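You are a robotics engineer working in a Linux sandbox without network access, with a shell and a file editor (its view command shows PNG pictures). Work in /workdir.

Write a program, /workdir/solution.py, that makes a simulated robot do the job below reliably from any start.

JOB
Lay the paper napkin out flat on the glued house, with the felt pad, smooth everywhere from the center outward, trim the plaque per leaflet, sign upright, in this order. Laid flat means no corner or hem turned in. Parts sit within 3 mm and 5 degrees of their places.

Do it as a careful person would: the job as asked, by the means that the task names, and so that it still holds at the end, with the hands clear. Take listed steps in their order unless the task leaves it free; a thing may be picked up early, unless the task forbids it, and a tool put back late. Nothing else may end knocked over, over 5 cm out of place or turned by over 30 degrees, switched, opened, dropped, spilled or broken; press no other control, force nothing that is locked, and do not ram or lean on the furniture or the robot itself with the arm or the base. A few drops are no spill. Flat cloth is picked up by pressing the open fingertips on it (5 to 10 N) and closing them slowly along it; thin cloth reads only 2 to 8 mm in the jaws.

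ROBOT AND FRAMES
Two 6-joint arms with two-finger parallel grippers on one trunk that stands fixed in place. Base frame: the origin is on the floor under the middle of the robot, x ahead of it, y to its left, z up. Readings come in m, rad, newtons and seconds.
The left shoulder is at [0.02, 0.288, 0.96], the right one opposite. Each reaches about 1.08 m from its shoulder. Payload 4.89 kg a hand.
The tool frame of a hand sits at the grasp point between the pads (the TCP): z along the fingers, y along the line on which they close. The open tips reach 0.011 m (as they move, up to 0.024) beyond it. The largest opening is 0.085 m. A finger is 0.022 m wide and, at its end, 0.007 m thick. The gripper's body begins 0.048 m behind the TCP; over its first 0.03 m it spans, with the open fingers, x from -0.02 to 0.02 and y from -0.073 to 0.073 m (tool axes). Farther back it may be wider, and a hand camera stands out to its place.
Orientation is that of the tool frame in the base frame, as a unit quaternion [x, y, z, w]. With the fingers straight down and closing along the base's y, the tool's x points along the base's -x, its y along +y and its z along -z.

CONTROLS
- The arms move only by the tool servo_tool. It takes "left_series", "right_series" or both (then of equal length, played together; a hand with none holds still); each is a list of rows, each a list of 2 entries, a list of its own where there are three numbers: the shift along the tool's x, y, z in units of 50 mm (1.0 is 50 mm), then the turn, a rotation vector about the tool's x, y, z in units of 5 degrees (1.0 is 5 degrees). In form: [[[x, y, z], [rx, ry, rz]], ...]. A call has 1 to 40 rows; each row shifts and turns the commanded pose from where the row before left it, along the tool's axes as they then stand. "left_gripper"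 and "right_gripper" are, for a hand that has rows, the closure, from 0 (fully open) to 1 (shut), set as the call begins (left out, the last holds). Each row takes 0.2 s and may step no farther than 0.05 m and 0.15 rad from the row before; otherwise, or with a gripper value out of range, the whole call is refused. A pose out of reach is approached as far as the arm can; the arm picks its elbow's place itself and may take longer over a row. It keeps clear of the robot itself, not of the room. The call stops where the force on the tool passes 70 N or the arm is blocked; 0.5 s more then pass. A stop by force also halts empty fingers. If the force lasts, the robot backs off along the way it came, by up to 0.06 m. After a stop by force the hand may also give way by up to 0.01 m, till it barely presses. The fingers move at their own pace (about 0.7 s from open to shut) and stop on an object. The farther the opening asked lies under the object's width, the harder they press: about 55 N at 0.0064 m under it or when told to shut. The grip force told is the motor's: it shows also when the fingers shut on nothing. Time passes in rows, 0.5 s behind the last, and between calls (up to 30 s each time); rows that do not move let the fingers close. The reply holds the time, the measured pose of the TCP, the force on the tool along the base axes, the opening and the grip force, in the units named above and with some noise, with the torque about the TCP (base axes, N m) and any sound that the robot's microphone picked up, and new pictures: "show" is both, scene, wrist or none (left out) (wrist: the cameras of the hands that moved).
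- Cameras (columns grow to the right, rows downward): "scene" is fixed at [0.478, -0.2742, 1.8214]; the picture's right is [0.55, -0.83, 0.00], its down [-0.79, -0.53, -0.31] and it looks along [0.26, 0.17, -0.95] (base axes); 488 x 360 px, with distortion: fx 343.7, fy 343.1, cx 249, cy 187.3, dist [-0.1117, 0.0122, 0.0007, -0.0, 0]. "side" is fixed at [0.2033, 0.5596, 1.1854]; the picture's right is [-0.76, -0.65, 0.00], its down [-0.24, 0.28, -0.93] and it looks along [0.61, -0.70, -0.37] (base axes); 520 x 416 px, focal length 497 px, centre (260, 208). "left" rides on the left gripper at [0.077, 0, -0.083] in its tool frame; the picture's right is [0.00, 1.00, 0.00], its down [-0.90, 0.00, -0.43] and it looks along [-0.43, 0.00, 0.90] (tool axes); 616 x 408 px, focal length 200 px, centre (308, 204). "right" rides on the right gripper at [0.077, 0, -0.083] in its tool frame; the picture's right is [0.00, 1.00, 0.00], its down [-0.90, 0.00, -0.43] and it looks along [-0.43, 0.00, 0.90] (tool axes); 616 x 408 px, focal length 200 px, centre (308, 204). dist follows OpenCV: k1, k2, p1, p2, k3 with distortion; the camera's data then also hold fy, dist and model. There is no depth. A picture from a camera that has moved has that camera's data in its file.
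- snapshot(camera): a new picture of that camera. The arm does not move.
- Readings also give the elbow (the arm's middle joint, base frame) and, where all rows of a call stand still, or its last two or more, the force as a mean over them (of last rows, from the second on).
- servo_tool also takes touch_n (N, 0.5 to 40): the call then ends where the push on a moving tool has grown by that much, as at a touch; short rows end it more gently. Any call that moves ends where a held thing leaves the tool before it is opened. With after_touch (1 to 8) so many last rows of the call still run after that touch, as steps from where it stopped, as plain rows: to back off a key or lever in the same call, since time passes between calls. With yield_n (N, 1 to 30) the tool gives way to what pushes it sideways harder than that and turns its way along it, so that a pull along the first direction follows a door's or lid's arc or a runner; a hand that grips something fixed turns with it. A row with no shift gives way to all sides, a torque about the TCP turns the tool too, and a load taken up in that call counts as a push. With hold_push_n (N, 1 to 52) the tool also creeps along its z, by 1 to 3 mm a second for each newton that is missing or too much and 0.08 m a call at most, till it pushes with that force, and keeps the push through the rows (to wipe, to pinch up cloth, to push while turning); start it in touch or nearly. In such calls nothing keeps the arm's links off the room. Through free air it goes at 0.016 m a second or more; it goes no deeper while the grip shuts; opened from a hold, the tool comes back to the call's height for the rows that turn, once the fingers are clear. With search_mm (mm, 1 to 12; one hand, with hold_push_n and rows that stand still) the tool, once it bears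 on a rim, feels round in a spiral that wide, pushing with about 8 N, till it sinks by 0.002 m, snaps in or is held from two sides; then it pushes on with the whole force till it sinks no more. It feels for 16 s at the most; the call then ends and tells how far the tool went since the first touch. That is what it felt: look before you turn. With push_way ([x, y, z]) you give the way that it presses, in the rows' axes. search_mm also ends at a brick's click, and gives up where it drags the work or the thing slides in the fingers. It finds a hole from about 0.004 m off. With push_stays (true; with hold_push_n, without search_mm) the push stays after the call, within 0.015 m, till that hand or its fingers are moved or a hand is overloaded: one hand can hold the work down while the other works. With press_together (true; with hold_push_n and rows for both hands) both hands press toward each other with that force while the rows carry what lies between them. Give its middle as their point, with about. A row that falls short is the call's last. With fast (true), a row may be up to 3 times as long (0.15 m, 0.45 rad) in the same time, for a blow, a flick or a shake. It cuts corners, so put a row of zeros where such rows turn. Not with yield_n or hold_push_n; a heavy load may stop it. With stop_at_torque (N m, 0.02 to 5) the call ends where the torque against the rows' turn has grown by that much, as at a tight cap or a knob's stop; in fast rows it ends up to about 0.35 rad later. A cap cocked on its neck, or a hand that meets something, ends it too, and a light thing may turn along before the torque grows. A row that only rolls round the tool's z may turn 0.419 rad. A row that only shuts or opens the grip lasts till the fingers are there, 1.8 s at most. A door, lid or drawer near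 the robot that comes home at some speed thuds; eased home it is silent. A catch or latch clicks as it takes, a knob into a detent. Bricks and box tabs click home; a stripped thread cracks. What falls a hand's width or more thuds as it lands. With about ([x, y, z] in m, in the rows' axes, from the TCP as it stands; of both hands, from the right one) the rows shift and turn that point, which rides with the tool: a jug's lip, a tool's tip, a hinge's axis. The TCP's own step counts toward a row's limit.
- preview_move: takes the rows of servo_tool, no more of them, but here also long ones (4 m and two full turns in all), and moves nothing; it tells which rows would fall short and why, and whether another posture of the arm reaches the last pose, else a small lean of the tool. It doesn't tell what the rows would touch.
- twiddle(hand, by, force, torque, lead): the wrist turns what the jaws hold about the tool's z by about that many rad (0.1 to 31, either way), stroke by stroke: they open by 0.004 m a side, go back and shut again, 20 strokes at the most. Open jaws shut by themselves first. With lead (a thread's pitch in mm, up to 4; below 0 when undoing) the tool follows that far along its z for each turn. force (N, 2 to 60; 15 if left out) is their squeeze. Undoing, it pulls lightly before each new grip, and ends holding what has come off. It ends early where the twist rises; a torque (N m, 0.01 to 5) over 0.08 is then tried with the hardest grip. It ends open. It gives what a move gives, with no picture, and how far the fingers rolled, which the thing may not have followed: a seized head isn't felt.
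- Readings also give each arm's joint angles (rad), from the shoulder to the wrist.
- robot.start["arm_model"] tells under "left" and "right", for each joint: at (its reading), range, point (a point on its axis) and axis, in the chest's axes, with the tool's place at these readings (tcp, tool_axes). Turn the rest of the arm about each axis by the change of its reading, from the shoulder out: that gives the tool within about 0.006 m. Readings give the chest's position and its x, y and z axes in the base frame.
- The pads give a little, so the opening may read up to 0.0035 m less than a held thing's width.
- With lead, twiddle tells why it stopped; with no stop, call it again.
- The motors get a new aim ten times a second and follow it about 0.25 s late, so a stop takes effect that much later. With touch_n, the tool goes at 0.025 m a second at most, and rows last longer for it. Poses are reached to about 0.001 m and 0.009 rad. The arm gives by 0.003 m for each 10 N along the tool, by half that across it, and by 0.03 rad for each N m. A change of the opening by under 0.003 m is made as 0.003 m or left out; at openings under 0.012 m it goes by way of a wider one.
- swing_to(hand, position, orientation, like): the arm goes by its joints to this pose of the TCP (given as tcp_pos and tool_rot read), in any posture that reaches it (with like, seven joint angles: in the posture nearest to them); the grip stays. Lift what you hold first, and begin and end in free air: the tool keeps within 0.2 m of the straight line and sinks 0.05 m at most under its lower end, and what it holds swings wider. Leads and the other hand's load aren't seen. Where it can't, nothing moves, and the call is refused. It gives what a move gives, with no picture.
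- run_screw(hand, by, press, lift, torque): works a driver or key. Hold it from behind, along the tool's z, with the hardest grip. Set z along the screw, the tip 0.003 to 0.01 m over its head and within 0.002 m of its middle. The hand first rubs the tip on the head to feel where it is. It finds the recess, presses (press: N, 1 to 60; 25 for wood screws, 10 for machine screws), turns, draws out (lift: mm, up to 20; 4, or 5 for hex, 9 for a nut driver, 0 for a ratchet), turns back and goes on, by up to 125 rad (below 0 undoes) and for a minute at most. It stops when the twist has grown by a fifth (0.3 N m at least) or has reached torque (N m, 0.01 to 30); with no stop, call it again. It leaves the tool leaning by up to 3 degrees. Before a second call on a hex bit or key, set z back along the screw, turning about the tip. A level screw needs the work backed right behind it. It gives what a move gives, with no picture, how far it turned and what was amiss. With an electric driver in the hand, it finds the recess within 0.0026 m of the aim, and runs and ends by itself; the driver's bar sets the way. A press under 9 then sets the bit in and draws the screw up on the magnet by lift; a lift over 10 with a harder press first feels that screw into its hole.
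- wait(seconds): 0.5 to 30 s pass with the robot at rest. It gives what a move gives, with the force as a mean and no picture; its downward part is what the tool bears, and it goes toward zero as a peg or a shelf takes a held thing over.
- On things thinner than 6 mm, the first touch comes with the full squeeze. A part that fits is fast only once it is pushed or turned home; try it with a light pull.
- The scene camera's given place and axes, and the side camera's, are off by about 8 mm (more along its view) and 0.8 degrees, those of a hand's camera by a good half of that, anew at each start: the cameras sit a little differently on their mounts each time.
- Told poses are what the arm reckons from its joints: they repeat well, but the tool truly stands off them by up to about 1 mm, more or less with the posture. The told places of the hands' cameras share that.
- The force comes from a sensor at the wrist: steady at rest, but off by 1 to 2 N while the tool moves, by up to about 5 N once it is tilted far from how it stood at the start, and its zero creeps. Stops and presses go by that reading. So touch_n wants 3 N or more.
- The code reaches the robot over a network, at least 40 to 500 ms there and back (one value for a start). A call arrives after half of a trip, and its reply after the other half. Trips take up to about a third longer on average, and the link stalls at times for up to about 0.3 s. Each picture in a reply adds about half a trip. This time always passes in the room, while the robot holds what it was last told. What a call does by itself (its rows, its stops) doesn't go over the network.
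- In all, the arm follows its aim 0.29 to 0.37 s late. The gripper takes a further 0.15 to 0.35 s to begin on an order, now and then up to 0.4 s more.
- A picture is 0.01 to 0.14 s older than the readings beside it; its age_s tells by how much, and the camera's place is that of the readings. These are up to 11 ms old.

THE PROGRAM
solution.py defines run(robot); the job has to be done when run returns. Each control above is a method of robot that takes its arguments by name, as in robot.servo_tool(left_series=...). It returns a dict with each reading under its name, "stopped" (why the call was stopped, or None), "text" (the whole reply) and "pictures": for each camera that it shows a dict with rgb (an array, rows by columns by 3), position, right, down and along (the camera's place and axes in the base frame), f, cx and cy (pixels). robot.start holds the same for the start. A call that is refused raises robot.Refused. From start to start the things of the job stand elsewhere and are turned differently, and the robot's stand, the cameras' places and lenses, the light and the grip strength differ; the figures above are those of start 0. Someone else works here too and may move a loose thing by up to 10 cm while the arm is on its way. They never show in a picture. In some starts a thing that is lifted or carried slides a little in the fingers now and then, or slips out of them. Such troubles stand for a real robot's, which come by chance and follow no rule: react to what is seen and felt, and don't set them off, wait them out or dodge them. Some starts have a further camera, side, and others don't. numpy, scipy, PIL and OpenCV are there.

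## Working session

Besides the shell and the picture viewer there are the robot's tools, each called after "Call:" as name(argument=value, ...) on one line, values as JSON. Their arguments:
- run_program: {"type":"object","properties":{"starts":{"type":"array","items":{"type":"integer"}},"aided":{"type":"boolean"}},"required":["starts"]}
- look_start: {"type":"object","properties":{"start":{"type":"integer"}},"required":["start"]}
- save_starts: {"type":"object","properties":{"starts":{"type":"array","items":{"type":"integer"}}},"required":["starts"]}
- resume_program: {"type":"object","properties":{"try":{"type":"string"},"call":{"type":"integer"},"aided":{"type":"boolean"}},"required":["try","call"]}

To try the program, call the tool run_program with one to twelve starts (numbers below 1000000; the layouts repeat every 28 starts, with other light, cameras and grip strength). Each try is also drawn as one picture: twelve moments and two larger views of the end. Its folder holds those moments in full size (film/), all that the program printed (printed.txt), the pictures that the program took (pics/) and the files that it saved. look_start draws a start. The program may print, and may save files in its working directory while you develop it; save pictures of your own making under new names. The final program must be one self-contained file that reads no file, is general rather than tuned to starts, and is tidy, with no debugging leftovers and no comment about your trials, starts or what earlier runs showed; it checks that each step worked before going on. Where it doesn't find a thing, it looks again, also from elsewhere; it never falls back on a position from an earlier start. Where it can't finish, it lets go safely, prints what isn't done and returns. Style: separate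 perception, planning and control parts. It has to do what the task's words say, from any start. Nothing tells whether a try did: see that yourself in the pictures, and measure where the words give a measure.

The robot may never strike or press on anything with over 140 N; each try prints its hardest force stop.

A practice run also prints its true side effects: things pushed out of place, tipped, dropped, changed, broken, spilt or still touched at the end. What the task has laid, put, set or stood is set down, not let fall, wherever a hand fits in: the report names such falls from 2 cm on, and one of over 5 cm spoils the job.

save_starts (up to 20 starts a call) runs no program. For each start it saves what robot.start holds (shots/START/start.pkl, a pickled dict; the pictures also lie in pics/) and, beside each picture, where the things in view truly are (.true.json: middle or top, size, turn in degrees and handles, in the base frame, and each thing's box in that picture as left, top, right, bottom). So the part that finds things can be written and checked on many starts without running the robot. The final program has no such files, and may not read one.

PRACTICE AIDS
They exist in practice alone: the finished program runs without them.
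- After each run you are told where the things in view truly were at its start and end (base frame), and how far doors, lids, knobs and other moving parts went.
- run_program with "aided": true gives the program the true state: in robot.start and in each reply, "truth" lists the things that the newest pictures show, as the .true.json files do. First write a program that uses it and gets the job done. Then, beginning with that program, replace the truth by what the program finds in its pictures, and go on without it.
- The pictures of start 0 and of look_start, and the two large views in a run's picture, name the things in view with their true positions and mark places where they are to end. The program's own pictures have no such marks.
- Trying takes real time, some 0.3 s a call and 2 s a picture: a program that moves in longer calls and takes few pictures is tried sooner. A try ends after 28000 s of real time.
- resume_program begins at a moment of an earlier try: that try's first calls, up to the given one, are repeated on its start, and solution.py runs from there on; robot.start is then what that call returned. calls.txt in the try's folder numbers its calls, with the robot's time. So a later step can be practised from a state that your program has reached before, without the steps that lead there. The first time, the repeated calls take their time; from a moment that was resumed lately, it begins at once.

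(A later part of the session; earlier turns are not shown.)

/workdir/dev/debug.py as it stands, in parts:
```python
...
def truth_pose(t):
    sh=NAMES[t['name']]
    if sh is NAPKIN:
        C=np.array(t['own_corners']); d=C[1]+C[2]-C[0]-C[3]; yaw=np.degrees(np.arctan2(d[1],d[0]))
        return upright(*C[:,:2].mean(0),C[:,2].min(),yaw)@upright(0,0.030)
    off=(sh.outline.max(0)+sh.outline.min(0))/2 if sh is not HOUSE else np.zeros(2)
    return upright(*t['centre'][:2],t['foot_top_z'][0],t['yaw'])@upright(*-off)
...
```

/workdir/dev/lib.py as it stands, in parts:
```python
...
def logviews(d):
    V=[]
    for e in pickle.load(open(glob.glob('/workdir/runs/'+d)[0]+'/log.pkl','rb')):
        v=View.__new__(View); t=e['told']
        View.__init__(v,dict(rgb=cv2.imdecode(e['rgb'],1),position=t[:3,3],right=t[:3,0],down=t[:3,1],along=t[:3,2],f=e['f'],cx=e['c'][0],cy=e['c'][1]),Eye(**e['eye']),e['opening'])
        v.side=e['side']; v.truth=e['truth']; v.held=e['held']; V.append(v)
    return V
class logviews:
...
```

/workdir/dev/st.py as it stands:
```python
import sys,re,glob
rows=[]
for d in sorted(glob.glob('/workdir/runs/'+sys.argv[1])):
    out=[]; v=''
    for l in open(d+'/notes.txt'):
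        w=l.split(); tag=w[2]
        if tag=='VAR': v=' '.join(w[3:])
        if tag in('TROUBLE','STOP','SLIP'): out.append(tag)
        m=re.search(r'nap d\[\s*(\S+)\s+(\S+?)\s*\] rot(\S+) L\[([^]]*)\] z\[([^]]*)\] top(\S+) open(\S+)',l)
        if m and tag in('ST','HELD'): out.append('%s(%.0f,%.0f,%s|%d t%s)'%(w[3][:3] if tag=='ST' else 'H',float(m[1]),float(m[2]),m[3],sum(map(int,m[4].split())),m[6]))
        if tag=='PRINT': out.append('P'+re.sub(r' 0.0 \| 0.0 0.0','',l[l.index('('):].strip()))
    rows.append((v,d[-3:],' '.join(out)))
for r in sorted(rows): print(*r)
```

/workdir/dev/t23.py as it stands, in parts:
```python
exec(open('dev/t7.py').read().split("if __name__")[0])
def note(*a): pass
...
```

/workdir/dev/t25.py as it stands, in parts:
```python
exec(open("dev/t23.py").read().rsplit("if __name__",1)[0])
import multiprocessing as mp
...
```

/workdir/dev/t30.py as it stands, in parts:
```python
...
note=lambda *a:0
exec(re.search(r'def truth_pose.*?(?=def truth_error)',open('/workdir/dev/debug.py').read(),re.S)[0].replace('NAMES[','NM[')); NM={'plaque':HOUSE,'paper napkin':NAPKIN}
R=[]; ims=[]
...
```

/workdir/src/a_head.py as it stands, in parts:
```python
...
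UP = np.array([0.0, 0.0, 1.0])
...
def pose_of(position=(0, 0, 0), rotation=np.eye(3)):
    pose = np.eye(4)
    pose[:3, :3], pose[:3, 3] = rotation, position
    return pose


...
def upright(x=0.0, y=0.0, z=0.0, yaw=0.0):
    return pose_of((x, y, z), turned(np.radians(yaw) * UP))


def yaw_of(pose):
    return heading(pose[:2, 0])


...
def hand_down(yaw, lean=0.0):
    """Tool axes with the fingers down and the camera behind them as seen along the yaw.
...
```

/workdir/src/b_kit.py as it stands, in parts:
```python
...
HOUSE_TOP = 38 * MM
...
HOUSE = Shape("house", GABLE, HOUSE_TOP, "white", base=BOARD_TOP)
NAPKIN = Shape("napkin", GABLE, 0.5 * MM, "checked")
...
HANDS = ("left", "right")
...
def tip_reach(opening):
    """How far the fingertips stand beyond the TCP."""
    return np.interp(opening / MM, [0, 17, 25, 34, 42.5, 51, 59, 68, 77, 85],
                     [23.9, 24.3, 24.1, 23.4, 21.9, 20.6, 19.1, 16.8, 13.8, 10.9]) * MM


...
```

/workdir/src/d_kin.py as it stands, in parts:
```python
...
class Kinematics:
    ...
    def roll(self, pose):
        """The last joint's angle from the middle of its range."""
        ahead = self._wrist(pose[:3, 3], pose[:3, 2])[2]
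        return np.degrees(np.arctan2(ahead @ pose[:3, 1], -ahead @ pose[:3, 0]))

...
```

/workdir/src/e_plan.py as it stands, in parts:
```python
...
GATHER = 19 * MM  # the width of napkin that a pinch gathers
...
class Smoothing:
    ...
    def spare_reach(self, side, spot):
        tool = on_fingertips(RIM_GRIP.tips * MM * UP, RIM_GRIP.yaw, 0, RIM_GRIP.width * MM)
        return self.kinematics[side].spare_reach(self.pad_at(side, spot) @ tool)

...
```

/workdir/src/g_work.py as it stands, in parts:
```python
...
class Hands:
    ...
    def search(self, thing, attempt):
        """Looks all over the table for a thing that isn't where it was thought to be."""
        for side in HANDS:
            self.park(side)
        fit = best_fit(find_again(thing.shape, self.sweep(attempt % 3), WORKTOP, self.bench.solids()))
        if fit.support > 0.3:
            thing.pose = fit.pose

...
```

Call:
run_program(starts=[142,147,149,150,161,177,178,189,126,127,137], aided=true)

```text
start 142: the program ran to its end; ended at 205 s after 97 calls; force stops 0; side effects: none; picture: runs/086_start142/film.png
truly, at the start (base frame, m): paper napkin middle [0.732, 0.222, 0.741], its own corners [[0.664, 0.276, 0.74], [0.664, 0.168, 0.74], [0.772, 0.168, 0.74], [0.773, 0.276, 0.741]], 100% lying open; glued house top [0.861, 0.005, 0.778], turned 2.0 degrees; felt pad middle [0.896, 0.276, 0.759], turned 34.0 degrees; plaque middle [0.861, 0.017, 0.759], turned 2.0 degrees; roof slat middle [0.678, -0.089, 0.756], turned -69.0 degrees; roof slat middle [0.813, -0.239, 0.756], turned -81.0 degrees; chimney middle [0.802, -0.346, 0.755], turned 107.0 degrees; flat tree middle [0.714, -0.217, 0.753], turned 177.0 degrees; flat tree middle [0.994, -0.257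, 0.753], turned -16.0 degrees; star middle [0.859, -0.422, 0.75], turned -19.0 degrees; snowflake disc middle [0.621, 0.188, 0.75], turned -41.0 degrees; noel sign middle [0.691, -0.433, 0.75], turned 131.0 degrees; gold tree middle [0.677, 0.407, 0.772], turned 180.0 degrees
truly, at the end (base frame, m): paper napkin middle [0.843, 0.002, 0.781], its own corners [[0.79, -0.065, 0.781], [0.898, -0.062, 0.778], [0.891, 0.044, 0.779], [0.792, 0.042, 0.782]], 100% lying open; glued house top [0.843, 0.005, 0.778], turned 1.0 degrees; felt pad middle [0.896, 0.276, 0.759], turned 34.0 degrees; plaque middle [0.842, 0.017, 0.759], turned 1.0 degrees; roof slat middle [0.678, -0.089, 0.756], turned -69.0 degrees; roof slat middle [0.813, -0.239, 0.756], turned -81.0 degrees; chimney middle [0.802, -0.346, 0.755], turned 107.0 degrees; flat tree middle [0.714, -0.217, 0.753], turned 177.0 degrees; flat tree middle [0.994, -0.257, 0.753], turned -16.0 degrees; star middle [0.859, -0.422, 0.75], turned -19.0 degrees; snowflake disc middle [0.621, 0.188, 0.75], turned -41.0 degrees; noel sign middle [0.691, -0.433, 0.75], turned 131.0 degrees; tiny house middle [0.677, 0.475, 0.773], turned -84.0 degrees; gold tree middle [0.677, 0.407, 0.772], turned 180.0 degrees; favor base middle [0.675, 0.58, 0.753], turned -90.0 degrees

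start 147: the program ran to its end; ended at 245 s after 106 calls; force stops 0; side effects: none; picture: runs/086_start147/film.png
truly, at the start (base frame, m): paper napkin middle [0.782, 0.122, 0.741], its own corners [[0.714, 0.176, 0.74], [0.714, 0.068, 0.74], [0.822, 0.068, 0.74], [0.822, 0.176, 0.741]], 100% lying open; glued house top [0.832, -0.12, 0.778], turned 2.0 degrees; felt pad middle [0.816, 0.245, 0.759], turned -115.0 degrees; plaque middle [0.832, -0.108, 0.759], turned 2.0 degrees; roof slat middle [0.691, -0.447, 0.756], turned 78.0 degrees; roof slat middle [0.766, -0.588, 0.756], turned -19.0 degrees; chimney middle [0.768, -0.504, 0.755], turned -123.0 degrees; flat tree middle [0.924, -0.349, 0.753], turned -61.0 degrees; flat tree middle [0.796, -0.422, 0.753], turned 94.0 degrees; star middle [0.829, -0.33, 0.75], turned -174.0 degrees; snowflake disc middle [0.723, 0.224, 0.75], turned 92.0 degrees; noel sign middle [0.74, -0.327, 0.75], turned -93.0 degrees; gold tree middle [0.727, 0.307, 0.772], turned -180.0 degrees; tiny house middle [0.727, 0.375, 0.773], turned -84.0 degrees
truly, at the end (base frame, m): paper napkin middle [0.798, -0.103, 0.781], its own corners [[0.744, -0.17, 0.778], [0.851, -0.167, 0.778], [0.848, -0.062, 0.78], [0.747, -0.062, 0.779]], 100% lying open; glued house top [0.797, -0.098, 0.778], turned 0.0 degrees; felt pad middle [0.816, 0.245, 0.759], turned -115.0 degrees; plaque middle [0.797, -0.086, 0.759], turned 0.0 degrees; roof slat middle [0.691, -0.447, 0.756], turned 78.0 degrees; roof slat middle [0.766, -0.588, 0.756], turned -19.0 degrees; chimney middle [0.768, -0.504, 0.755], turned -123.0 degrees; flat tree middle [0.924, -0.349, 0.753], turned -61.0 degrees; flat tree middle [0.796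, -0.422, 0.753], turned 94.0 degrees; star middle [0.829, -0.33, 0.75], turned -174.0 degrees; snowflake disc middle [0.723, 0.224, 0.75], turned 92.0 degrees; noel sign middle [0.74, -0.327, 0.75], turned -93.0 degrees; favor base middle [0.725, 0.48, 0.753], turned -90.0 degrees; tiny house middle [0.727, 0.375, 0.773], turned -84.0 degrees

start 149: the program ran to its end; ended at 215 s after 90 calls; force stops 0; side effects: none; picture: runs/086_start149/film.png
truly, at the start (base frame, m): paper napkin middle [0.732, 0.222, 0.741], its own corners [[0.664, 0.276, 0.74], [0.664, 0.168, 0.74], [0.772, 0.168, 0.74], [0.773, 0.276, 0.741]], 100% lying open; glued house top [0.854, 0.011, 0.778], turned 176.0 degrees; felt pad middle [0.762, 0.322, 0.759], turned 109.0 degrees; plaque middle [0.853, -0.001, 0.759], turned 176.0 degrees; roof slat middle [0.668, -0.212, 0.756], turned -166.0 degrees; roof slat middle [0.69, -0.305, 0.756], turned 141.0 degrees; chimney middle [0.884, -0.436, 0.755], turned 113.0 degrees; flat tree middle [0.789, -0.226, 0.753], turned -167.0 degrees; flat tree middle [0.957, -0.32, 0.753], turned -169.0 degrees; star middle [0.931, -0.231, 0.75], turned -90.0 degrees; snowflake disc middle [0.672, 0.329, 0.75], turned -127.0 degrees; noel sign middle [0.665, 0.027, 0.75], turned -73.0 degrees; gold tree middle [0.677, 0.407, 0.772], turned 180.0 degrees
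truly, at the end (base frame, m): paper napkin middle [0.846, 0.017, 0.78], its own corners [[0.912, 0.074, 0.778], [0.805, 0.093, 0.778], [0.787, -0.014, 0.778], [0.886, -0.03, 0.791]], 100% lying open; glued house top [0.842, 0.013, 0.778], turned 175.0 degrees; felt pad middle [0.762, 0.322, 0.759], turned 109.0 degrees; plaque middle [0.841, 0.001, 0.759], turned 175.0 degrees; roof slat middle [0.668, -0.212, 0.756], turned -166.0 degrees; roof slat middle [0.69, -0.305, 0.756], turned 141.0 degrees; chimney middle [0.884, -0.436, 0.755], turned 113.0 degrees; flat tree middle [0.789, -0.226, 0.753], turned -167.0 degrees; flat tree middle [0.957, -0.32, 0.753], turned -169.0 degrees; star middle [0.931, -0.231, 0.75], turned -90.0 degrees; snowflake disc middle [0.672, 0.329, 0.75], turned -127.0 degrees; noel sign middle [0.665, 0.027, 0.75], turned -73.0 degrees; tiny house middle [0.677, 0.475, 0.773], turned -84.0 degrees; gold tree middle [0.677, 0.407, 0.772], turned 180.0 degrees; favor base middle [0.675, 0.58, 0.753], turned -90.0 degrees

start 150: the program ran to its end; ended at 233 s after 99 calls; force stops 0; side effects: none; picture: runs/086_start150/film.png
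truly, at the start (base frame, m): paper napkin middle [0.732, 0.222, 0.741], its own corners [[0.664, 0.276, 0.74], [0.664, 0.168, 0.74], [0.772, 0.168, 0.74], [0.772, 0.276, 0.741]], 100% lying open; glued house top [0.841, -0.007, 0.778], turned 86.0 degrees; felt pad middle [0.863, 0.244, 0.759], turned -116.0 degrees; plaque middle [0.829, -0.006, 0.759], turned 86.0 degrees; roof slat middle [0.767, -0.258, 0.756], turned 70.0 degrees; roof slat middle [0.684, -0.462, 0.756], turned -169.0 degrees; chimney middle [0.74, -0.381, 0.755], turned -91.0 degrees; flat tree middle [0.876, -0.279, 0.753], turned -75.0 degrees; flat tree middle [0.859, -0.436, 0.753], turned -122.0 degrees; star middle [0.656, -0.361, 0.75], turned 80.0 degrees; snowflake disc middle [0.636, 0.296, 0.75], turned 93.0 degrees; noel sign middle [0.687, -0.254, 0.75], turned -94.0 degrees; gold tree middle [0.677, 0.407, 0.772], turned -180.0 degrees
truly, at the end (base frame, m): paper napkin middle [0.828, -0.001, 0.78], its own corners [[0.891, -0.059, 0.778], [0.898, 0.049, 0.778], [0.792, 0.051, 0.785], [0.783, -0.049, 0.778]], 100% lying open; glued house top [0.823, -0.001, 0.778], turned 85.0 degrees; felt pad middle [0.863, 0.244, 0.759], turned -116.0 degrees; plaque middle [0.811, 0.0, 0.759], turned 85.0 degrees; roof slat middle [0.767, -0.258, 0.756], turned 70.0 degrees; roof slat middle [0.684, -0.462, 0.756], turned -169.0 degrees; chimney middle [0.74, -0.381, 0.755], turned -91.0 degrees; flat tree middle [0.876, -0.279, 0.753], turned -75.0 degrees; flat tree middle [0.859, -0.436, 0.753], turned -122.0 degrees; star middle [0.656, -0.361, 0.75], turned 80.0 degrees; snowflake disc middle [0.636, 0.296, 0.75], turned 93.0 degrees; noel sign middle [0.687, -0.254, 0.75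], turned -94.0 degrees; tiny house middle [0.677, 0.475, 0.773], turned -84.0 degrees; gold tree middle [0.677, 0.407, 0.772], turned -180.0 degrees; favor base middle [0.675, 0.58, 0.753], turned -90.0 degrees

start 161: the program ran to its end; ended at 322 s after 147 calls; force stops 0; side effects: none; picture: runs/086_start161/film.png
truly, at the start (base frame, m): paper napkin middle [0.732, 0.222, 0.741], its own corners [[0.664, 0.276, 0.74], [0.664, 0.168, 0.74], [0.772, 0.168, 0.74], [0.773, 0.276, 0.741]], 100% lying open; glued house top [0.811, 0.01, 0.778], turned 85.0 degrees; felt pad middle [0.741, 0.332, 0.759], turned 95.0 degrees; plaque middle [0.799, 0.011, 0.759], turned 85.0 degrees; roof slat middle [0.652, -0.225, 0.756], turned -89.0 degrees; roof slat middle [0.613, -0.235, 0.756], turned 88.0 degrees; chimney middle [0.73, -0.385, 0.755], turned 113.0 degrees; flat tree middle [0.771, -0.214, 0.753], turned -3.0 degrees; flat tree middle [0.923, -0.337, 0.753], turned 146.0 degrees; star middle [0.866, -0.242, 0.75], turned 176.0 degrees; snowflake disc middle [0.673, 0.322, 0.75], turned 97.0 degrees; noel sign middle [0.703, -0.217, 0.75], turned -85.0 degrees; gold tree middle [0.677, 0.407, 0.772], turned 180.0 degrees
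truly, at the end (base frame, m): paper napkin middle [0.811, 0.012, 0.782], its own corners [[0.87, -0.05, 0.783], [0.832, 0.029, 0.778], [0.777, 0.066, 0.783], [0.773, -0.019, 0.779]], 86% lying open; glued house top [0.811, 0.01, 0.778], turned 85.0 degrees; felt pad middle [0.741, 0.332, 0.759], turned 95.0 degrees; plaque middle [0.799, 0.011, 0.759], turned 85.0 degrees; roof slat middle [0.652, -0.225, 0.756], turned -89.0 degrees; roof slat middle [0.613, -0.235, 0.756], turned 88.0 degrees; chimney middle [0.73, -0.385, 0.755], turned 113.0 degrees; flat tree middle [0.771, -0.214, 0.753], turned -3.0 degrees; flat tree middle [0.923, -0.337, 0.753], turned 146.0 degrees; star middle [0.866, -0.242, 0.75], turned 176.0 degrees; snowflake disc middle [0.673, 0.322, 0.75], turned 97.0 degrees; noel sign middle [0.703, -0.217, 0.75], turned -85.0 degrees; tiny house middle [0.677, 0.475, 0.773], turned -84.0 degrees; gold tree middle [0.677, 0.407, 0.772], turned 180.0 degrees; favor base middle [0.675, 0.58, 0.753], turned -90.0 degrees

start 177: the program ran to its end; ended at 512 s after 217 calls; force stops 0; side effects: none; picture: runs/086_start177/film.png
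truly, at the start (base frame, m): paper napkin middle [0.732, 0.222, 0.741], its own corners [[0.664, 0.276, 0.74], [0.664, 0.168, 0.74], [0.772, 0.168, 0.74], [0.773, 0.276, 0.741]], 100% lying open; glued house top [0.854, 0.011, 0.778], turned 176.0 degrees; felt pad middle [0.762, 0.322, 0.759], turned 109.0 degrees; plaque middle [0.853, -0.001, 0.759], turned 176.0 degrees; roof slat middle [0.668, -0.212, 0.756], turned -166.0 degrees; roof slat middle [0.69, -0.305, 0.756], turned 141.0 degrees; chimney middle [0.884, -0.436, 0.755], turned 113.0 degrees; flat tree middle [0.789, -0.226, 0.753], turned -167.0 degrees; flat tree middle [0.957, -0.32, 0.753], turned -169.0 degrees; star middle [0.931, -0.231, 0.75], turned -90.0 degrees; snowflake disc middle [0.672, 0.329, 0.75], turned -127.0 degrees; noel sign middle [0.665, 0.027, 0.75], turned -73.0 degrees; gold tree middle [0.677, 0.407, 0.772], turned 180.0 degrees; tiny house middle [0.677, 0.475, 0.773], turned -84.0 degrees
truly, at the end (base frame, m): paper napkin middle [0.85, 0.032, 0.784], its own corners [[0.91, 0.078, 0.799], [0.809, 0.097, 0.792], [0.809, 0.006, 0.782], [0.875, -0.014, 0.783]], 72% lying open; glued house top [0.843, 0.014, 0.778], turned 175.0 degrees; felt pad middle [0.762, 0.322, 0.759], turned 109.0 degrees; plaque middle [0.842, 0.002, 0.759], turned 175.0 degrees; roof slat middle [0.668, -0.212, 0.756], turned -166.0 degrees; roof slat middle [0.69, -0.305, 0.756], turned 141.0 degrees; chimney middle [0.884, -0.436, 0.755], turned 113.0 degrees; flat tree middle [0.789, -0.226, 0.753], turned -167.0 degrees; flat tree middle [0.957, -0.32, 0.753], turned -169.0 degrees; star middle [0.931, -0.231, 0.75], turned -90.0 degrees; snowflake disc middle [0.672, 0.329,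 0.75], turned -127.0 degrees; noel sign middle [0.665, 0.027, 0.75], turned -73.0 degrees; tiny house middle [0.677, 0.475, 0.773], turned -84.0 degrees; gold tree middle [0.677, 0.407, 0.772], turned 180.0 degrees; favor base middle [0.675, 0.58, 0.753], turned -90.0 degrees
the napkin doesn't come to lie flat on the house

start 178: the program ran to its end; ended at 229 s after 94 calls; force stops 0; side effects: none; picture: runs/086_start178/film.png
truly, at the start (base frame, m): paper napkin middle [0.732, 0.222, 0.741], its own corners [[0.664, 0.276, 0.74], [0.664, 0.168, 0.74], [0.772, 0.168, 0.74], [0.772, 0.276, 0.741]], 100% lying open; glued house top [0.841, -0.007, 0.778], turned 86.0 degrees; felt pad middle [0.863, 0.244, 0.759], turned -116.0 degrees; plaque middle [0.829, -0.006, 0.759], turned 86.0 degrees; roof slat middle [0.767, -0.258, 0.756], turned 70.0 degrees; roof slat middle [0.684, -0.462, 0.756], turned -169.0 degrees; chimney middle [0.74, -0.381, 0.755], turned -91.0 degrees; flat tree middle [0.876, -0.279, 0.753], turned -75.0 degrees; flat tree middle [0.859, -0.436, 0.753], turned -122.0 degrees; star middle [0.656, -0.361, 0.75], turned 80.0 degrees; snowflake disc middle [0.636, 0.296, 0.75], turned 93.0 degrees; noel sign middle [0.687, -0.254, 0.75], turned -94.0 degrees; gold tree middle [0.677, 0.407, 0.772], turned -180.0 degrees
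truly, at the end (base frame, m): paper napkin middle [0.826, 0.0, 0.781], its own corners [[0.887, -0.06, 0.778], [0.897, 0.047, 0.778], [0.79, 0.05, 0.784], [0.78, -0.044, 0.779]], 100% lying open; glued house top [0.822, -0.002, 0.778], turned 86.0 degrees; felt pad middle [0.863, 0.244, 0.759], turned -116.0 degrees; plaque middle [0.81, -0.001, 0.759], turned 86.0 degrees; roof slat middle [0.767, -0.258, 0.756], turned 70.0 degrees; roof slat middle [0.684, -0.462, 0.756], turned -169.0 degrees; chimney middle [0.74, -0.381, 0.755], turned -91.0 degrees; flat tree middle [0.876, -0.279, 0.753], turned -75.0 degrees; flat tree middle [0.859, -0.436, 0.753], turned -122.0 degrees; star middle [0.656, -0.361, 0.75], turned 80.0 degrees; snowflake disc middle [0.636, 0.296, 0.75], turned 93.0 degrees; noel sign middle [0.687, -0.254, 0.75], turned -94.0 degrees; tiny house middle [0.677, 0.475, 0.773], turned -84.0 degrees; gold tree middle [0.677, 0.407, 0.772], turned -180.0 degrees; favor base middle [0.675, 0.58, 0.753], turned -90.0 degrees

start 189: the program ran to its end; ended at 198 s after 91 calls; force stops 0; side effects: none; picture: runs/086_start189/film.png
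truly, at the start (base frame, m): paper napkin middle [0.732, 0.222, 0.741], its own corners [[0.664, 0.276, 0.74], [0.664, 0.168, 0.74], [0.772, 0.168, 0.74], [0.773, 0.276, 0.741]], 100% lying open; glued house top [0.811, 0.01, 0.778], turned 85.0 degrees; felt pad middle [0.741, 0.332, 0.759], turned 95.0 degrees; plaque middle [0.799, 0.011, 0.759], turned 85.0 degrees; roof slat middle [0.652, -0.225, 0.756], turned -89.0 degrees; roof slat middle [0.613, -0.235, 0.756], turned 88.0 degrees; chimney middle [0.73, -0.385, 0.755], turned 113.0 degrees; flat tree middle [0.771, -0.214, 0.753], turned -3.0 degrees; flat tree middle [0.923, -0.337, 0.753], turned 146.0 degrees; star middle [0.866, -0.242, 0.75], turned 176.0 degrees; snowflake disc middle [0.673, 0.322, 0.75], turned 97.0 degrees; noel sign middle [0.703, -0.217, 0.75], turned -85.0 degrees; gold tree middle [0.677, 0.407, 0.772], turned 180.0 degrees; tiny house middle [0.677, 0.475, 0.773], turned -84.0 degrees
truly, at the end (base frame, m): paper napkin middle [0.817, 0.011, 0.781], its own corners [[0.877, -0.051, 0.778], [0.889, 0.057, 0.778], [0.783, 0.067, 0.78], [0.771, -0.033, 0.78]], 100% lying open; glued house top [0.811, 0.01, 0.778], turned 85.0 degrees; felt pad middle [0.741, 0.332, 0.759], turned 95.0 degrees; plaque middle [0.799, 0.011, 0.759], turned 85.0 degrees; roof slat middle [0.652, -0.225, 0.756], turned -89.0 degrees; roof slat middle [0.613, -0.235, 0.756], turned 88.0 degrees; chimney middle [0.73, -0.385, 0.755], turned 113.0 degrees; flat tree middle [0.771, -0.214, 0.753], turned -3.0 degrees; flat tree middle [0.923, -0.337, 0.753], turned 146.0 degrees; star middle [0.866, -0.242, 0.75], turned 176.0 degrees; snowflake disc middle [0.673, 0.322, 0.75], turned 97.0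 degrees; noel sign middle [0.703, -0.217, 0.75], turned -85.0 degrees; tiny house middle [0.677, 0.475, 0.773], turned -84.0 degrees; gold tree middle [0.677, 0.407, 0.772], turned 180.0 degrees; favor base middle [0.675, 0.58, 0.753], turned -90.0 degrees

start 126: the program ran to its end; ended at 199 s after 92 calls; force stops 0; side effects: none; picture: runs/086_start126/film.png
truly, at the start (base frame, m): paper napkin middle [0.782, 0.172, 0.741], its own corners [[0.714, 0.226, 0.74], [0.714, 0.118, 0.74], [0.822, 0.118, 0.74], [0.822, 0.226, 0.741]], 100% lying open; glued house top [0.83, -0.031, 0.778], turned -88.0 degrees; felt pad middle [0.894, 0.315, 0.759], turned 139.0 degrees; plaque middle [0.842, -0.03, 0.759], turned -88.0 degrees; roof slat middle [0.688, -0.268, 0.756], turned -79.0 degrees; roof slat middle [0.82, -0.45, 0.756], turned -75.0 degrees; chimney middle [0.939, -0.277, 0.755], turned 137.0 degrees; flat tree middle [0.81, -0.29, 0.753], turned 170.0 degrees; flat tree middle [0.97, -0.483, 0.753], turned 124.0 degrees; star middle [0.931, -0.37, 0.75], turned -28.0 degrees; snowflake disc middle [0.786, 0.314, 0.75], turned 162.0 degrees; noel sign middle [0.743, -0.253, 0.75], turned 86.0 degrees; gold tree middle [0.727, 0.357, 0.772], turned -180.0 degrees
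truly, at the end (base frame, m): paper napkin middle [0.806, -0.029, 0.781], its own corners [[0.736, 0.022, 0.778], [0.743, -0.086, 0.778], [0.846, -0.079, 0.786], [0.844, 0.023, 0.787]], 100% lying open; glued house top [0.81, -0.029, 0.778], turned -87.0 degrees; felt pad middle [0.894, 0.315, 0.759], turned 139.0 degrees; plaque middle [0.822, -0.028, 0.759], turned -87.0 degrees; roof slat middle [0.688, -0.268, 0.756], turned -79.0 degrees; roof slat middle [0.82, -0.45, 0.756], turned -75.0 degrees; chimney middle [0.939, -0.277, 0.755], turned 137.0 degrees; flat tree middle [0.81, -0.29, 0.753], turned 170.0 degrees; flat tree middle [0.97, -0.483, 0.753], turned 124.0 degrees; star middle [0.931, -0.37, 0.75], turned -28.0 degrees; snowflake disc middle [0.786, 0.314, 0.75], turned 162.0 degrees; noel sign middle [0.743, -0.253, 0.75], turned 86.0 degrees; tiny house middle [0.727, 0.425, 0.773], turned -84.0 degrees; favor base middle [0.725, 0.53, 0.753], turned -90.0 degrees; gold tree middle [0.727, 0.357, 0.772], turned -180.0 degrees

start 127: the program ran to its end; ended at 186 s after 96 calls; force stops 0; side effects: none; picture: runs/086_start127/film.png
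truly, at the start (base frame, m): paper napkin middle [0.782, 0.172, 0.741], its own corners [[0.714, 0.226, 0.74], [0.714, 0.118, 0.74], [0.822, 0.118, 0.74], [0.822, 0.226, 0.741]], 100% lying open; glued house top [0.844, -0.04, 0.778], turned -90.0 degrees; felt pad middle [0.951, 0.248, 0.759], turned -100.0 degrees; plaque middle [0.856, -0.04, 0.759], turned -90.0 degrees; roof slat middle [0.921, -0.245, 0.756], turned 162.0 degrees; roof slat middle [0.691, -0.346, 0.756], turned -89.0 degrees; chimney middle [0.872, -0.495, 0.755], turned 178.0 degrees; flat tree middle [0.754, -0.36, 0.753], turned -1.0 degrees; flat tree middle [0.9, -0.327, 0.753], turned 83.0 degrees; star middle [0.799, -0.24, 0.75], turned -163.0 degrees; snowflake disc middle [0.743, 0.271, 0.75], turned -21.0 degrees; noel sign middle [0.766, -0.538, 0.75], turned -13.0 degrees; gold tree middle [0.727, 0.357, 0.772], turned -180.0 degrees
truly, at the end (base frame, m): paper napkin middle [0.807, -0.027, 0.78], its own corners [[0.738, 0.024, 0.778], [0.742, -0.083, 0.778], [0.845, -0.074, 0.787], [0.844, 0.022, 0.792]], 100% lying open; glued house top [0.812, -0.025, 0.778], turned -89.0 degrees; felt pad middle [0.951, 0.248, 0.759], turned -100.0 degrees; plaque middle [0.824, -0.025, 0.759], turned -89.0 degrees; roof slat middle [0.921, -0.245, 0.756], turned 162.0 degrees; roof slat middle [0.691, -0.346, 0.756], turned -89.0 degrees; chimney middle [0.872, -0.495, 0.755], turned 178.0 degrees; flat tree middle [0.754, -0.36, 0.753], turned -1.0 degrees; flat tree middle [0.9, -0.327, 0.753], turned 83.0 degrees; star middle [0.799, -0.24, 0.75], turned -163.0 degrees; snowflake disc middle [0.743, 0.271, 0.75], turned -21.0 degrees; noel sign middle [0.766, -0.538, 0.75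], turned -13.0 degrees; tiny house middle [0.727, 0.425, 0.773], turned -84.0 degrees; favor base middle [0.725, 0.53, 0.753], turned -90.0 degrees; gold tree middle [0.727, 0.357, 0.772], turned -180.0 degrees

start 137: the program ran to its end; ended at 223 s after 102 calls; force stops 0; side effects: none; picture: runs/086_start137/film.png
truly, at the start (base frame, m): paper napkin middle [0.732, 0.172, 0.741], its own corners [[0.664, 0.226, 0.74], [0.664, 0.118, 0.74], [0.772, 0.118, 0.74], [0.772, 0.226, 0.741]], 100% lying open; glued house top [0.841, -0.041, 0.778], turned -90.0 degrees; felt pad middle [0.719, 0.279, 0.759], turned -121.0 degrees; plaque middle [0.853, -0.041, 0.759], turned -90.0 degrees; roof slat middle [0.657, -0.175, 0.756], turned -81.0 degrees; roof slat middle [0.958, -0.277, 0.756], turned -161.0 degrees; chimney middle [0.843, -0.482, 0.755], turned 150.0 degrees; flat tree middle [0.756, -0.234, 0.753], turned 101.0 degrees; flat tree middle [0.872, -0.358, 0.753], turned -62.0 degrees; star middle [0.685, -0.432, 0.75], turned 2.0 degrees; snowflake disc middle [0.65, 0.294, 0.75], turned 11.0 degrees; noel sign middle [0.739, -0.323, 0.75], turned -6.0 degrees; gold tree middle [0.677, 0.357, 0.772], turned -180.0 degrees
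truly, at the end (base frame, m): paper napkin middle [0.8, -0.026, 0.78], its own corners [[0.731, 0.027, 0.778], [0.735, -0.081, 0.778], [0.843, -0.075, 0.779], [0.839, 0.026, 0.785]], 100% lying open; glued house top [0.808, -0.025, 0.778], turned -89.0 degrees; felt pad middle [0.719, 0.279, 0.759], turned -121.0 degrees; plaque middle [0.82, -0.025, 0.759], turned -89.0 degrees; roof slat middle [0.657, -0.175, 0.756], turned -81.0 degrees; roof slat middle [0.958, -0.277, 0.756], turned -161.0 degrees; chimney middle [0.843, -0.482, 0.755], turned 150.0 degrees; flat tree middle [0.756, -0.234, 0.753], turned 101.0 degrees; flat tree middle [0.872, -0.358, 0.753], turned -62.0 degrees; star middle [0.685, -0.432, 0.75], turned 2.0 degrees; snowflake disc middle [0.65, 0.294, 0.75], turned 11.0 degrees; noel sign middle [0.739, -0.323, 0.75], turned -6.0 degrees; tiny house middle [0.677, 0.425, 0.773], turned -84.0 degrees; favor base middle [0.675, 0.53, 0.753], turned -90.0 degrees; gold tree middle [0.677, 0.357, 0.772], turned -180.0 degrees
```

```bash
cd /workdir; sed -i "s/if m and tag in('ST','HELD')/if tag=='pinch': out.append('pinch'+w[3][0])\n        if tag=='fingers': out.append('pin')\n        if m and tag=='follow' and abs(float(m[1]))+abs(float(m[2]))<50: out.append('T(%.0f,%.0f,%s|%d t%s %s)'%(float(m[1]),float(m[2]),m[3],sum(map(int,m[4].split())),m[6],m[7]))\n        if tag=='HELD': out.append('h'+w[3]+re.sub(r' 0.0 \\\\| 0.0 0.0','',l[l.index('('):l.index(')')+1]))\n        if m and tag in('ST','HELD')/" dev/st.py; python3 dev/st.py '086*'
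```

```text
 126 pinchl h0.63(-1.6 1.3 -1.5) H(1,2,-2|-11 t18) pin T(1,0,-1|-10 t9 1.0) P(0.3 1.3 -1.2)
 127 pinchl h0.59(-2.7 0.1 -2.8) H(-0,1,-2|-12 t19) h0.58(0.4 0.6 1.3) H(2,1,1|-11 t19) pin T(2,-2,0|-18 t14 1.0) P(1.3 -0.7 0.5)
 137 pinchl h0.59(-0.9 2.7 0.7) H(1,2,1|-12 t19) h0.59(-0.1 -1.3 -0.0) H(2,-2,-0|-12 t19) pin T(-0,-3,1|-7 t10 1.0) P(-0.0 -3.7 -1.0)
 142 pin pinchl h0.71(-0.6 0.7 -0.5) H(1,2,-1|-15 t22) pin T(0,3,0|-12 t16 1.0) P(2.1 1.9 -1.5)
 147 pin pinchl h0.62(-0.1 -0.9 -1.5) H(1,2,-1|-16 t20) pin T(0,1,1|-11 t14 1.0) P(2.7 -0.0 -1.5)
 149 pin pinchl h0.52(-0.9 1.0 0.3) H(2,2,-2|-12 t19) T(-2,-0,-5|-5 t13 1.0) P(-4.2 -1.2 -6.2)
 150 pin pinchr h0.52(-0.8 -1.6 0.0) H(2,1,0|-13 t20) pin T(0,-0,1|-9 t10 1.0) P(1.0 -3.3 -0.5)
 161 pin pinchl h0.00(0.0 0.0 0.0) H(10,4,8|-12 t18) pin T(10,4,8|-15 t12 1.0) P(9.3 3.2 8.0) pinchr h0.78(0.0 -3.2 4.0) H(-12,7,22|-87 t17) h0.70(2.7 -1.9 3.2) H(-9,12,18|-87 t16) pin T(-12,14,17|-91 t13 0.86) P(5.0 -0.5 -5.2)
 177 pin pinchl h0.55(6.0 0.4 8.7) H(7,3,5|-12 t19) h0.48(-0.9 1.6 -2.5) H(1,4,-4|-12 t19) T(-6,4,-9|-15 t15 1.0) P(-7.4 2.5 -10.2) pinchr h0.68(4.1 -0.1 8.7) H(6,1,8|-23 t24) h0.68(-1.1 3.0 -4.2) H(2,3,-3|-22 t27) pin T(5,-1,0|-30 t21 0.9) P(1.3 -2.0 0.7) T(5,-1,0|-30 t21 0.9) P(1.7 -2.0 0.7) pinchr pinchr pinchr h0.34(6.5 15.8 26.0) H(-2,-11,-8|-66 t29) pin T(-1,-11,-8|-68 t30 0.72) P(-26.9 -7.4 -26.0) T(-1,-11,-8|-68 t30 0.72) P(-26.7 -6.8 -26.0) TROUBLE
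 178 pin pinchr h0.52(0.2 -2.3 -1.0) H(2,2,-1|-15 t20) pin T(2,2,-2|-15 t16 1.0) P(3.3 -1.5 -2.0)
 189 pin pinchl h0.00(0.0 0.0 -0.0) H(2,-0,-1|-11 t21) pin T(2,-1,-2|-8 t12 1.0) P(2.5 -3.1 -2.2)
```

```bash
cd /workdir; sed -n 1,40p dev/t23.py | cut -c1-220; for r in 149 161; do grep -E 'swivel|there' runs/086_start$r/notes.txt | cut -c1-150 | head -5; done; cat > dev/t31.py <<'E'
exec(open("dev/t23.py").read().rsplit("if __name__",1)[0])
import re
exec(re.search(r'def truth_pose.*?(?=def truth_error)',open('/workdir/dev/debug.py').read(),re.S)[0].replace('NAMES[','NM[')); NM={'plaque':HOUSE,'paper napkin':NAPKIN}
for r in (149,177,161,189,150,142):
    V=logviews('086_start%d'%r); L=open('/workdir/runs/086_start%d/notes.txt'%r).read().split('\n')
    k=[int(l.split()[1][1:])-1 for l in L if ' pinch ' in l][0]; v=V[k]
    N=truth_pose([t for t in v.truth if t['name']=='paper napkin'][0]); P=truth_pose([t for t in v.truth if t['name']=='plaque'][0])
    tips=tip_reach(GATHER)*UP; print(r,N[:2,3].round(3),round(yaw_of(N)),P[:2,3].round(3),round(yaw_of(P)))
    for side in HANDS:
        t=N@upright(0,.07)@pose_of(tips,hand_down(90)); h=P@upright(0,.07,HOUSE_TOP)@pose_of(tips,hand_down(90-9.5))
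        print('  ',side,'spare %.0f %.0f roll %.0f %.0f %.0f'%(K[side].spare_reach(t)*1e3,K[side].spare_reach(h)*1e3,K[side].roll(t),K[side].roll(h@upright(.114*1,0,-.12)),K[side].roll(h)))
E
python3 dev/t31.py
```

```text
exec(open('dev/t7.py').read().split("if __name__")[0])
def note(*a): pass
def scatter(k,rng,sh):
    """a random fall of a part on the way to its place"""
    B,T=real_bench(k); pl=Planner(B,K)
    for _ in range(3):
        s=pl.plaque_shift()
        if s is None: break
        B.move_plaque('left',shifted(B.plaque['left'],s))
    idx=rng.choice([i for i,p in enumerate(PLACES) if p.shape is sh])
    for p in PLACES[:idx]: B.loose.remove(B.things(p.shape)[0]); B.fitted.append(p)
    th=B.things(sh)[0]; goal=B.plaque['left']@PLACES[idx].pose; old=th.pose
    for _ in range(200):
        u=rng.uniform(0,1)**1.5; xy=old[:2,3]+u*(goal-old)[:2,3]+rng.normal(0,.015,2)
        rest=sh.rests[rng.integers(1,len(sh.rests))] if sh in (SLAT,CHIMNEY) and rng.random()<.8 else np.eye(4)
        z=B.floor_at([*xy,0]); th.pose=upright(*xy,z,rng.uniform(-180,180))@rest
        pts=B.tops(but=th); pts=pts[pts[:,2]>z+.002]; c=sh.corners
        if gaps(np.array([[c.min(0)-[0,0,0],c.max(0)]]),th.pose,np.vstack([at_height(pts[:,:2],z+.005)])).min()>0: break
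    th.upset=True
    return B,pl,th,PLACES[idx],z
if __name__=='__main__':
    rng=np.random.default_rng(1); t=time.time()
    for sh in (SLAT,CHIMNEY):
        out=[]
        for k in range(28):
            B,pl,th,place,z=scatter(k,rng,sh)
            if th.toppled:
                n=sum(pl.strain(g,th.pose,B.tops(side,th))<np.inf for side in HANDS for g in grasps_of(th,side,th.rest))
                try: assert pl.handover(th,pl.liftings(th)); r='ok'
                except AssertionError: r='NO(%d x%.2f)'%(n,th.pose[0,3])
            else: r='up' if pl.transfer(th,pl.resting_places(th))[1] else 'NOUP'
            out.append('%d%s:%s'%(k,'tbh'[round((z-TABLE)/.019)],r))
        print(sh.name,' '.join(out),'%.0fs'%(time.time()-t))
  89 p18 swivel left 90 [array([132.,   0.]), array([132.,  24.])] cost 194
  94 p19 there napkin 0.80 (-0.1 -0.2 0.0 | 0.0 0.0 0.1) [-1.8 0.3 0.0 yaw0.3 tiltNone]
 160 p21 there napkin 0.82 (-0.3 0.1 0.0 | 0.0 0.0 -0.1) [-1.1 0.1 0.0 yaw-0.3 tiltNone]
 165 p22 there napkin 0.79 (-0.1 0.1 0.0 | 0.0 0.0 0.1) [-1.1 0.0 0.0 yaw-0.2 tiltNone]
  70 p17 swivel left 0 [array([48., 12.]), array([96., 24.])] cost 176
  76 p18 there napkin 0.77 (-0.0 -0.0 0.0 | 0.0 0.0 0.0) [-0.5 1.4 0.0 yaw0.3 tiltNone]
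 130 p20 there napkin 0.78 (0.2 -0.2 0.0 | 0.0 0.0 0.7) [-0.5 1.3 0.0 yaw0.8 tiltNone]
 132 p21 there napkin 0.38 (-0.6 1.4 0.0 | 0.0 0.0 -0.7) [-1.9 0.9 0.0 yaw0.1 tiltNone]
 137 p23 there napkin 0.78 (0.3 0.3 0.0 | 0.0 0.0 0.5) [-1.0 1.6 0.0 yaw0.6 tiltNone]
149 [0.865 0.233] 176 [0.841 0.001] 175
   left spare 86 6 roll 86 88 81
   right spare -65 72 roll 123 126 120
177 [0.866 0.232] 175 [0.841 0.002] 175
   left spare 85 7 roll 86 88 81
   right spare -65 72 roll 123 126 120
161 [0.82 0.25] 84 [0.799 0.011] 85
   left spare 218 142 roll -176 174 173
   right spare -43 124 roll -137 -147 -142
189 [0.819 0.248] 85 [0.799 0.011] 85
   left spare 219 142 roll -177 174 173
   right spare -40 124 roll -138 -147 -142
150 [0.723 0.245] 86 [0.811 0.   ] 85
   left spare 312 126 roll -179 174 173
   right spare 31 120 roll -136 -148 -143
142 [0.738 0.271] 1 [0.842 0.017] 1
   left spare 247 74 roll -86 -103 -96
   right spare -94 -8 roll -50 -63 -57
```

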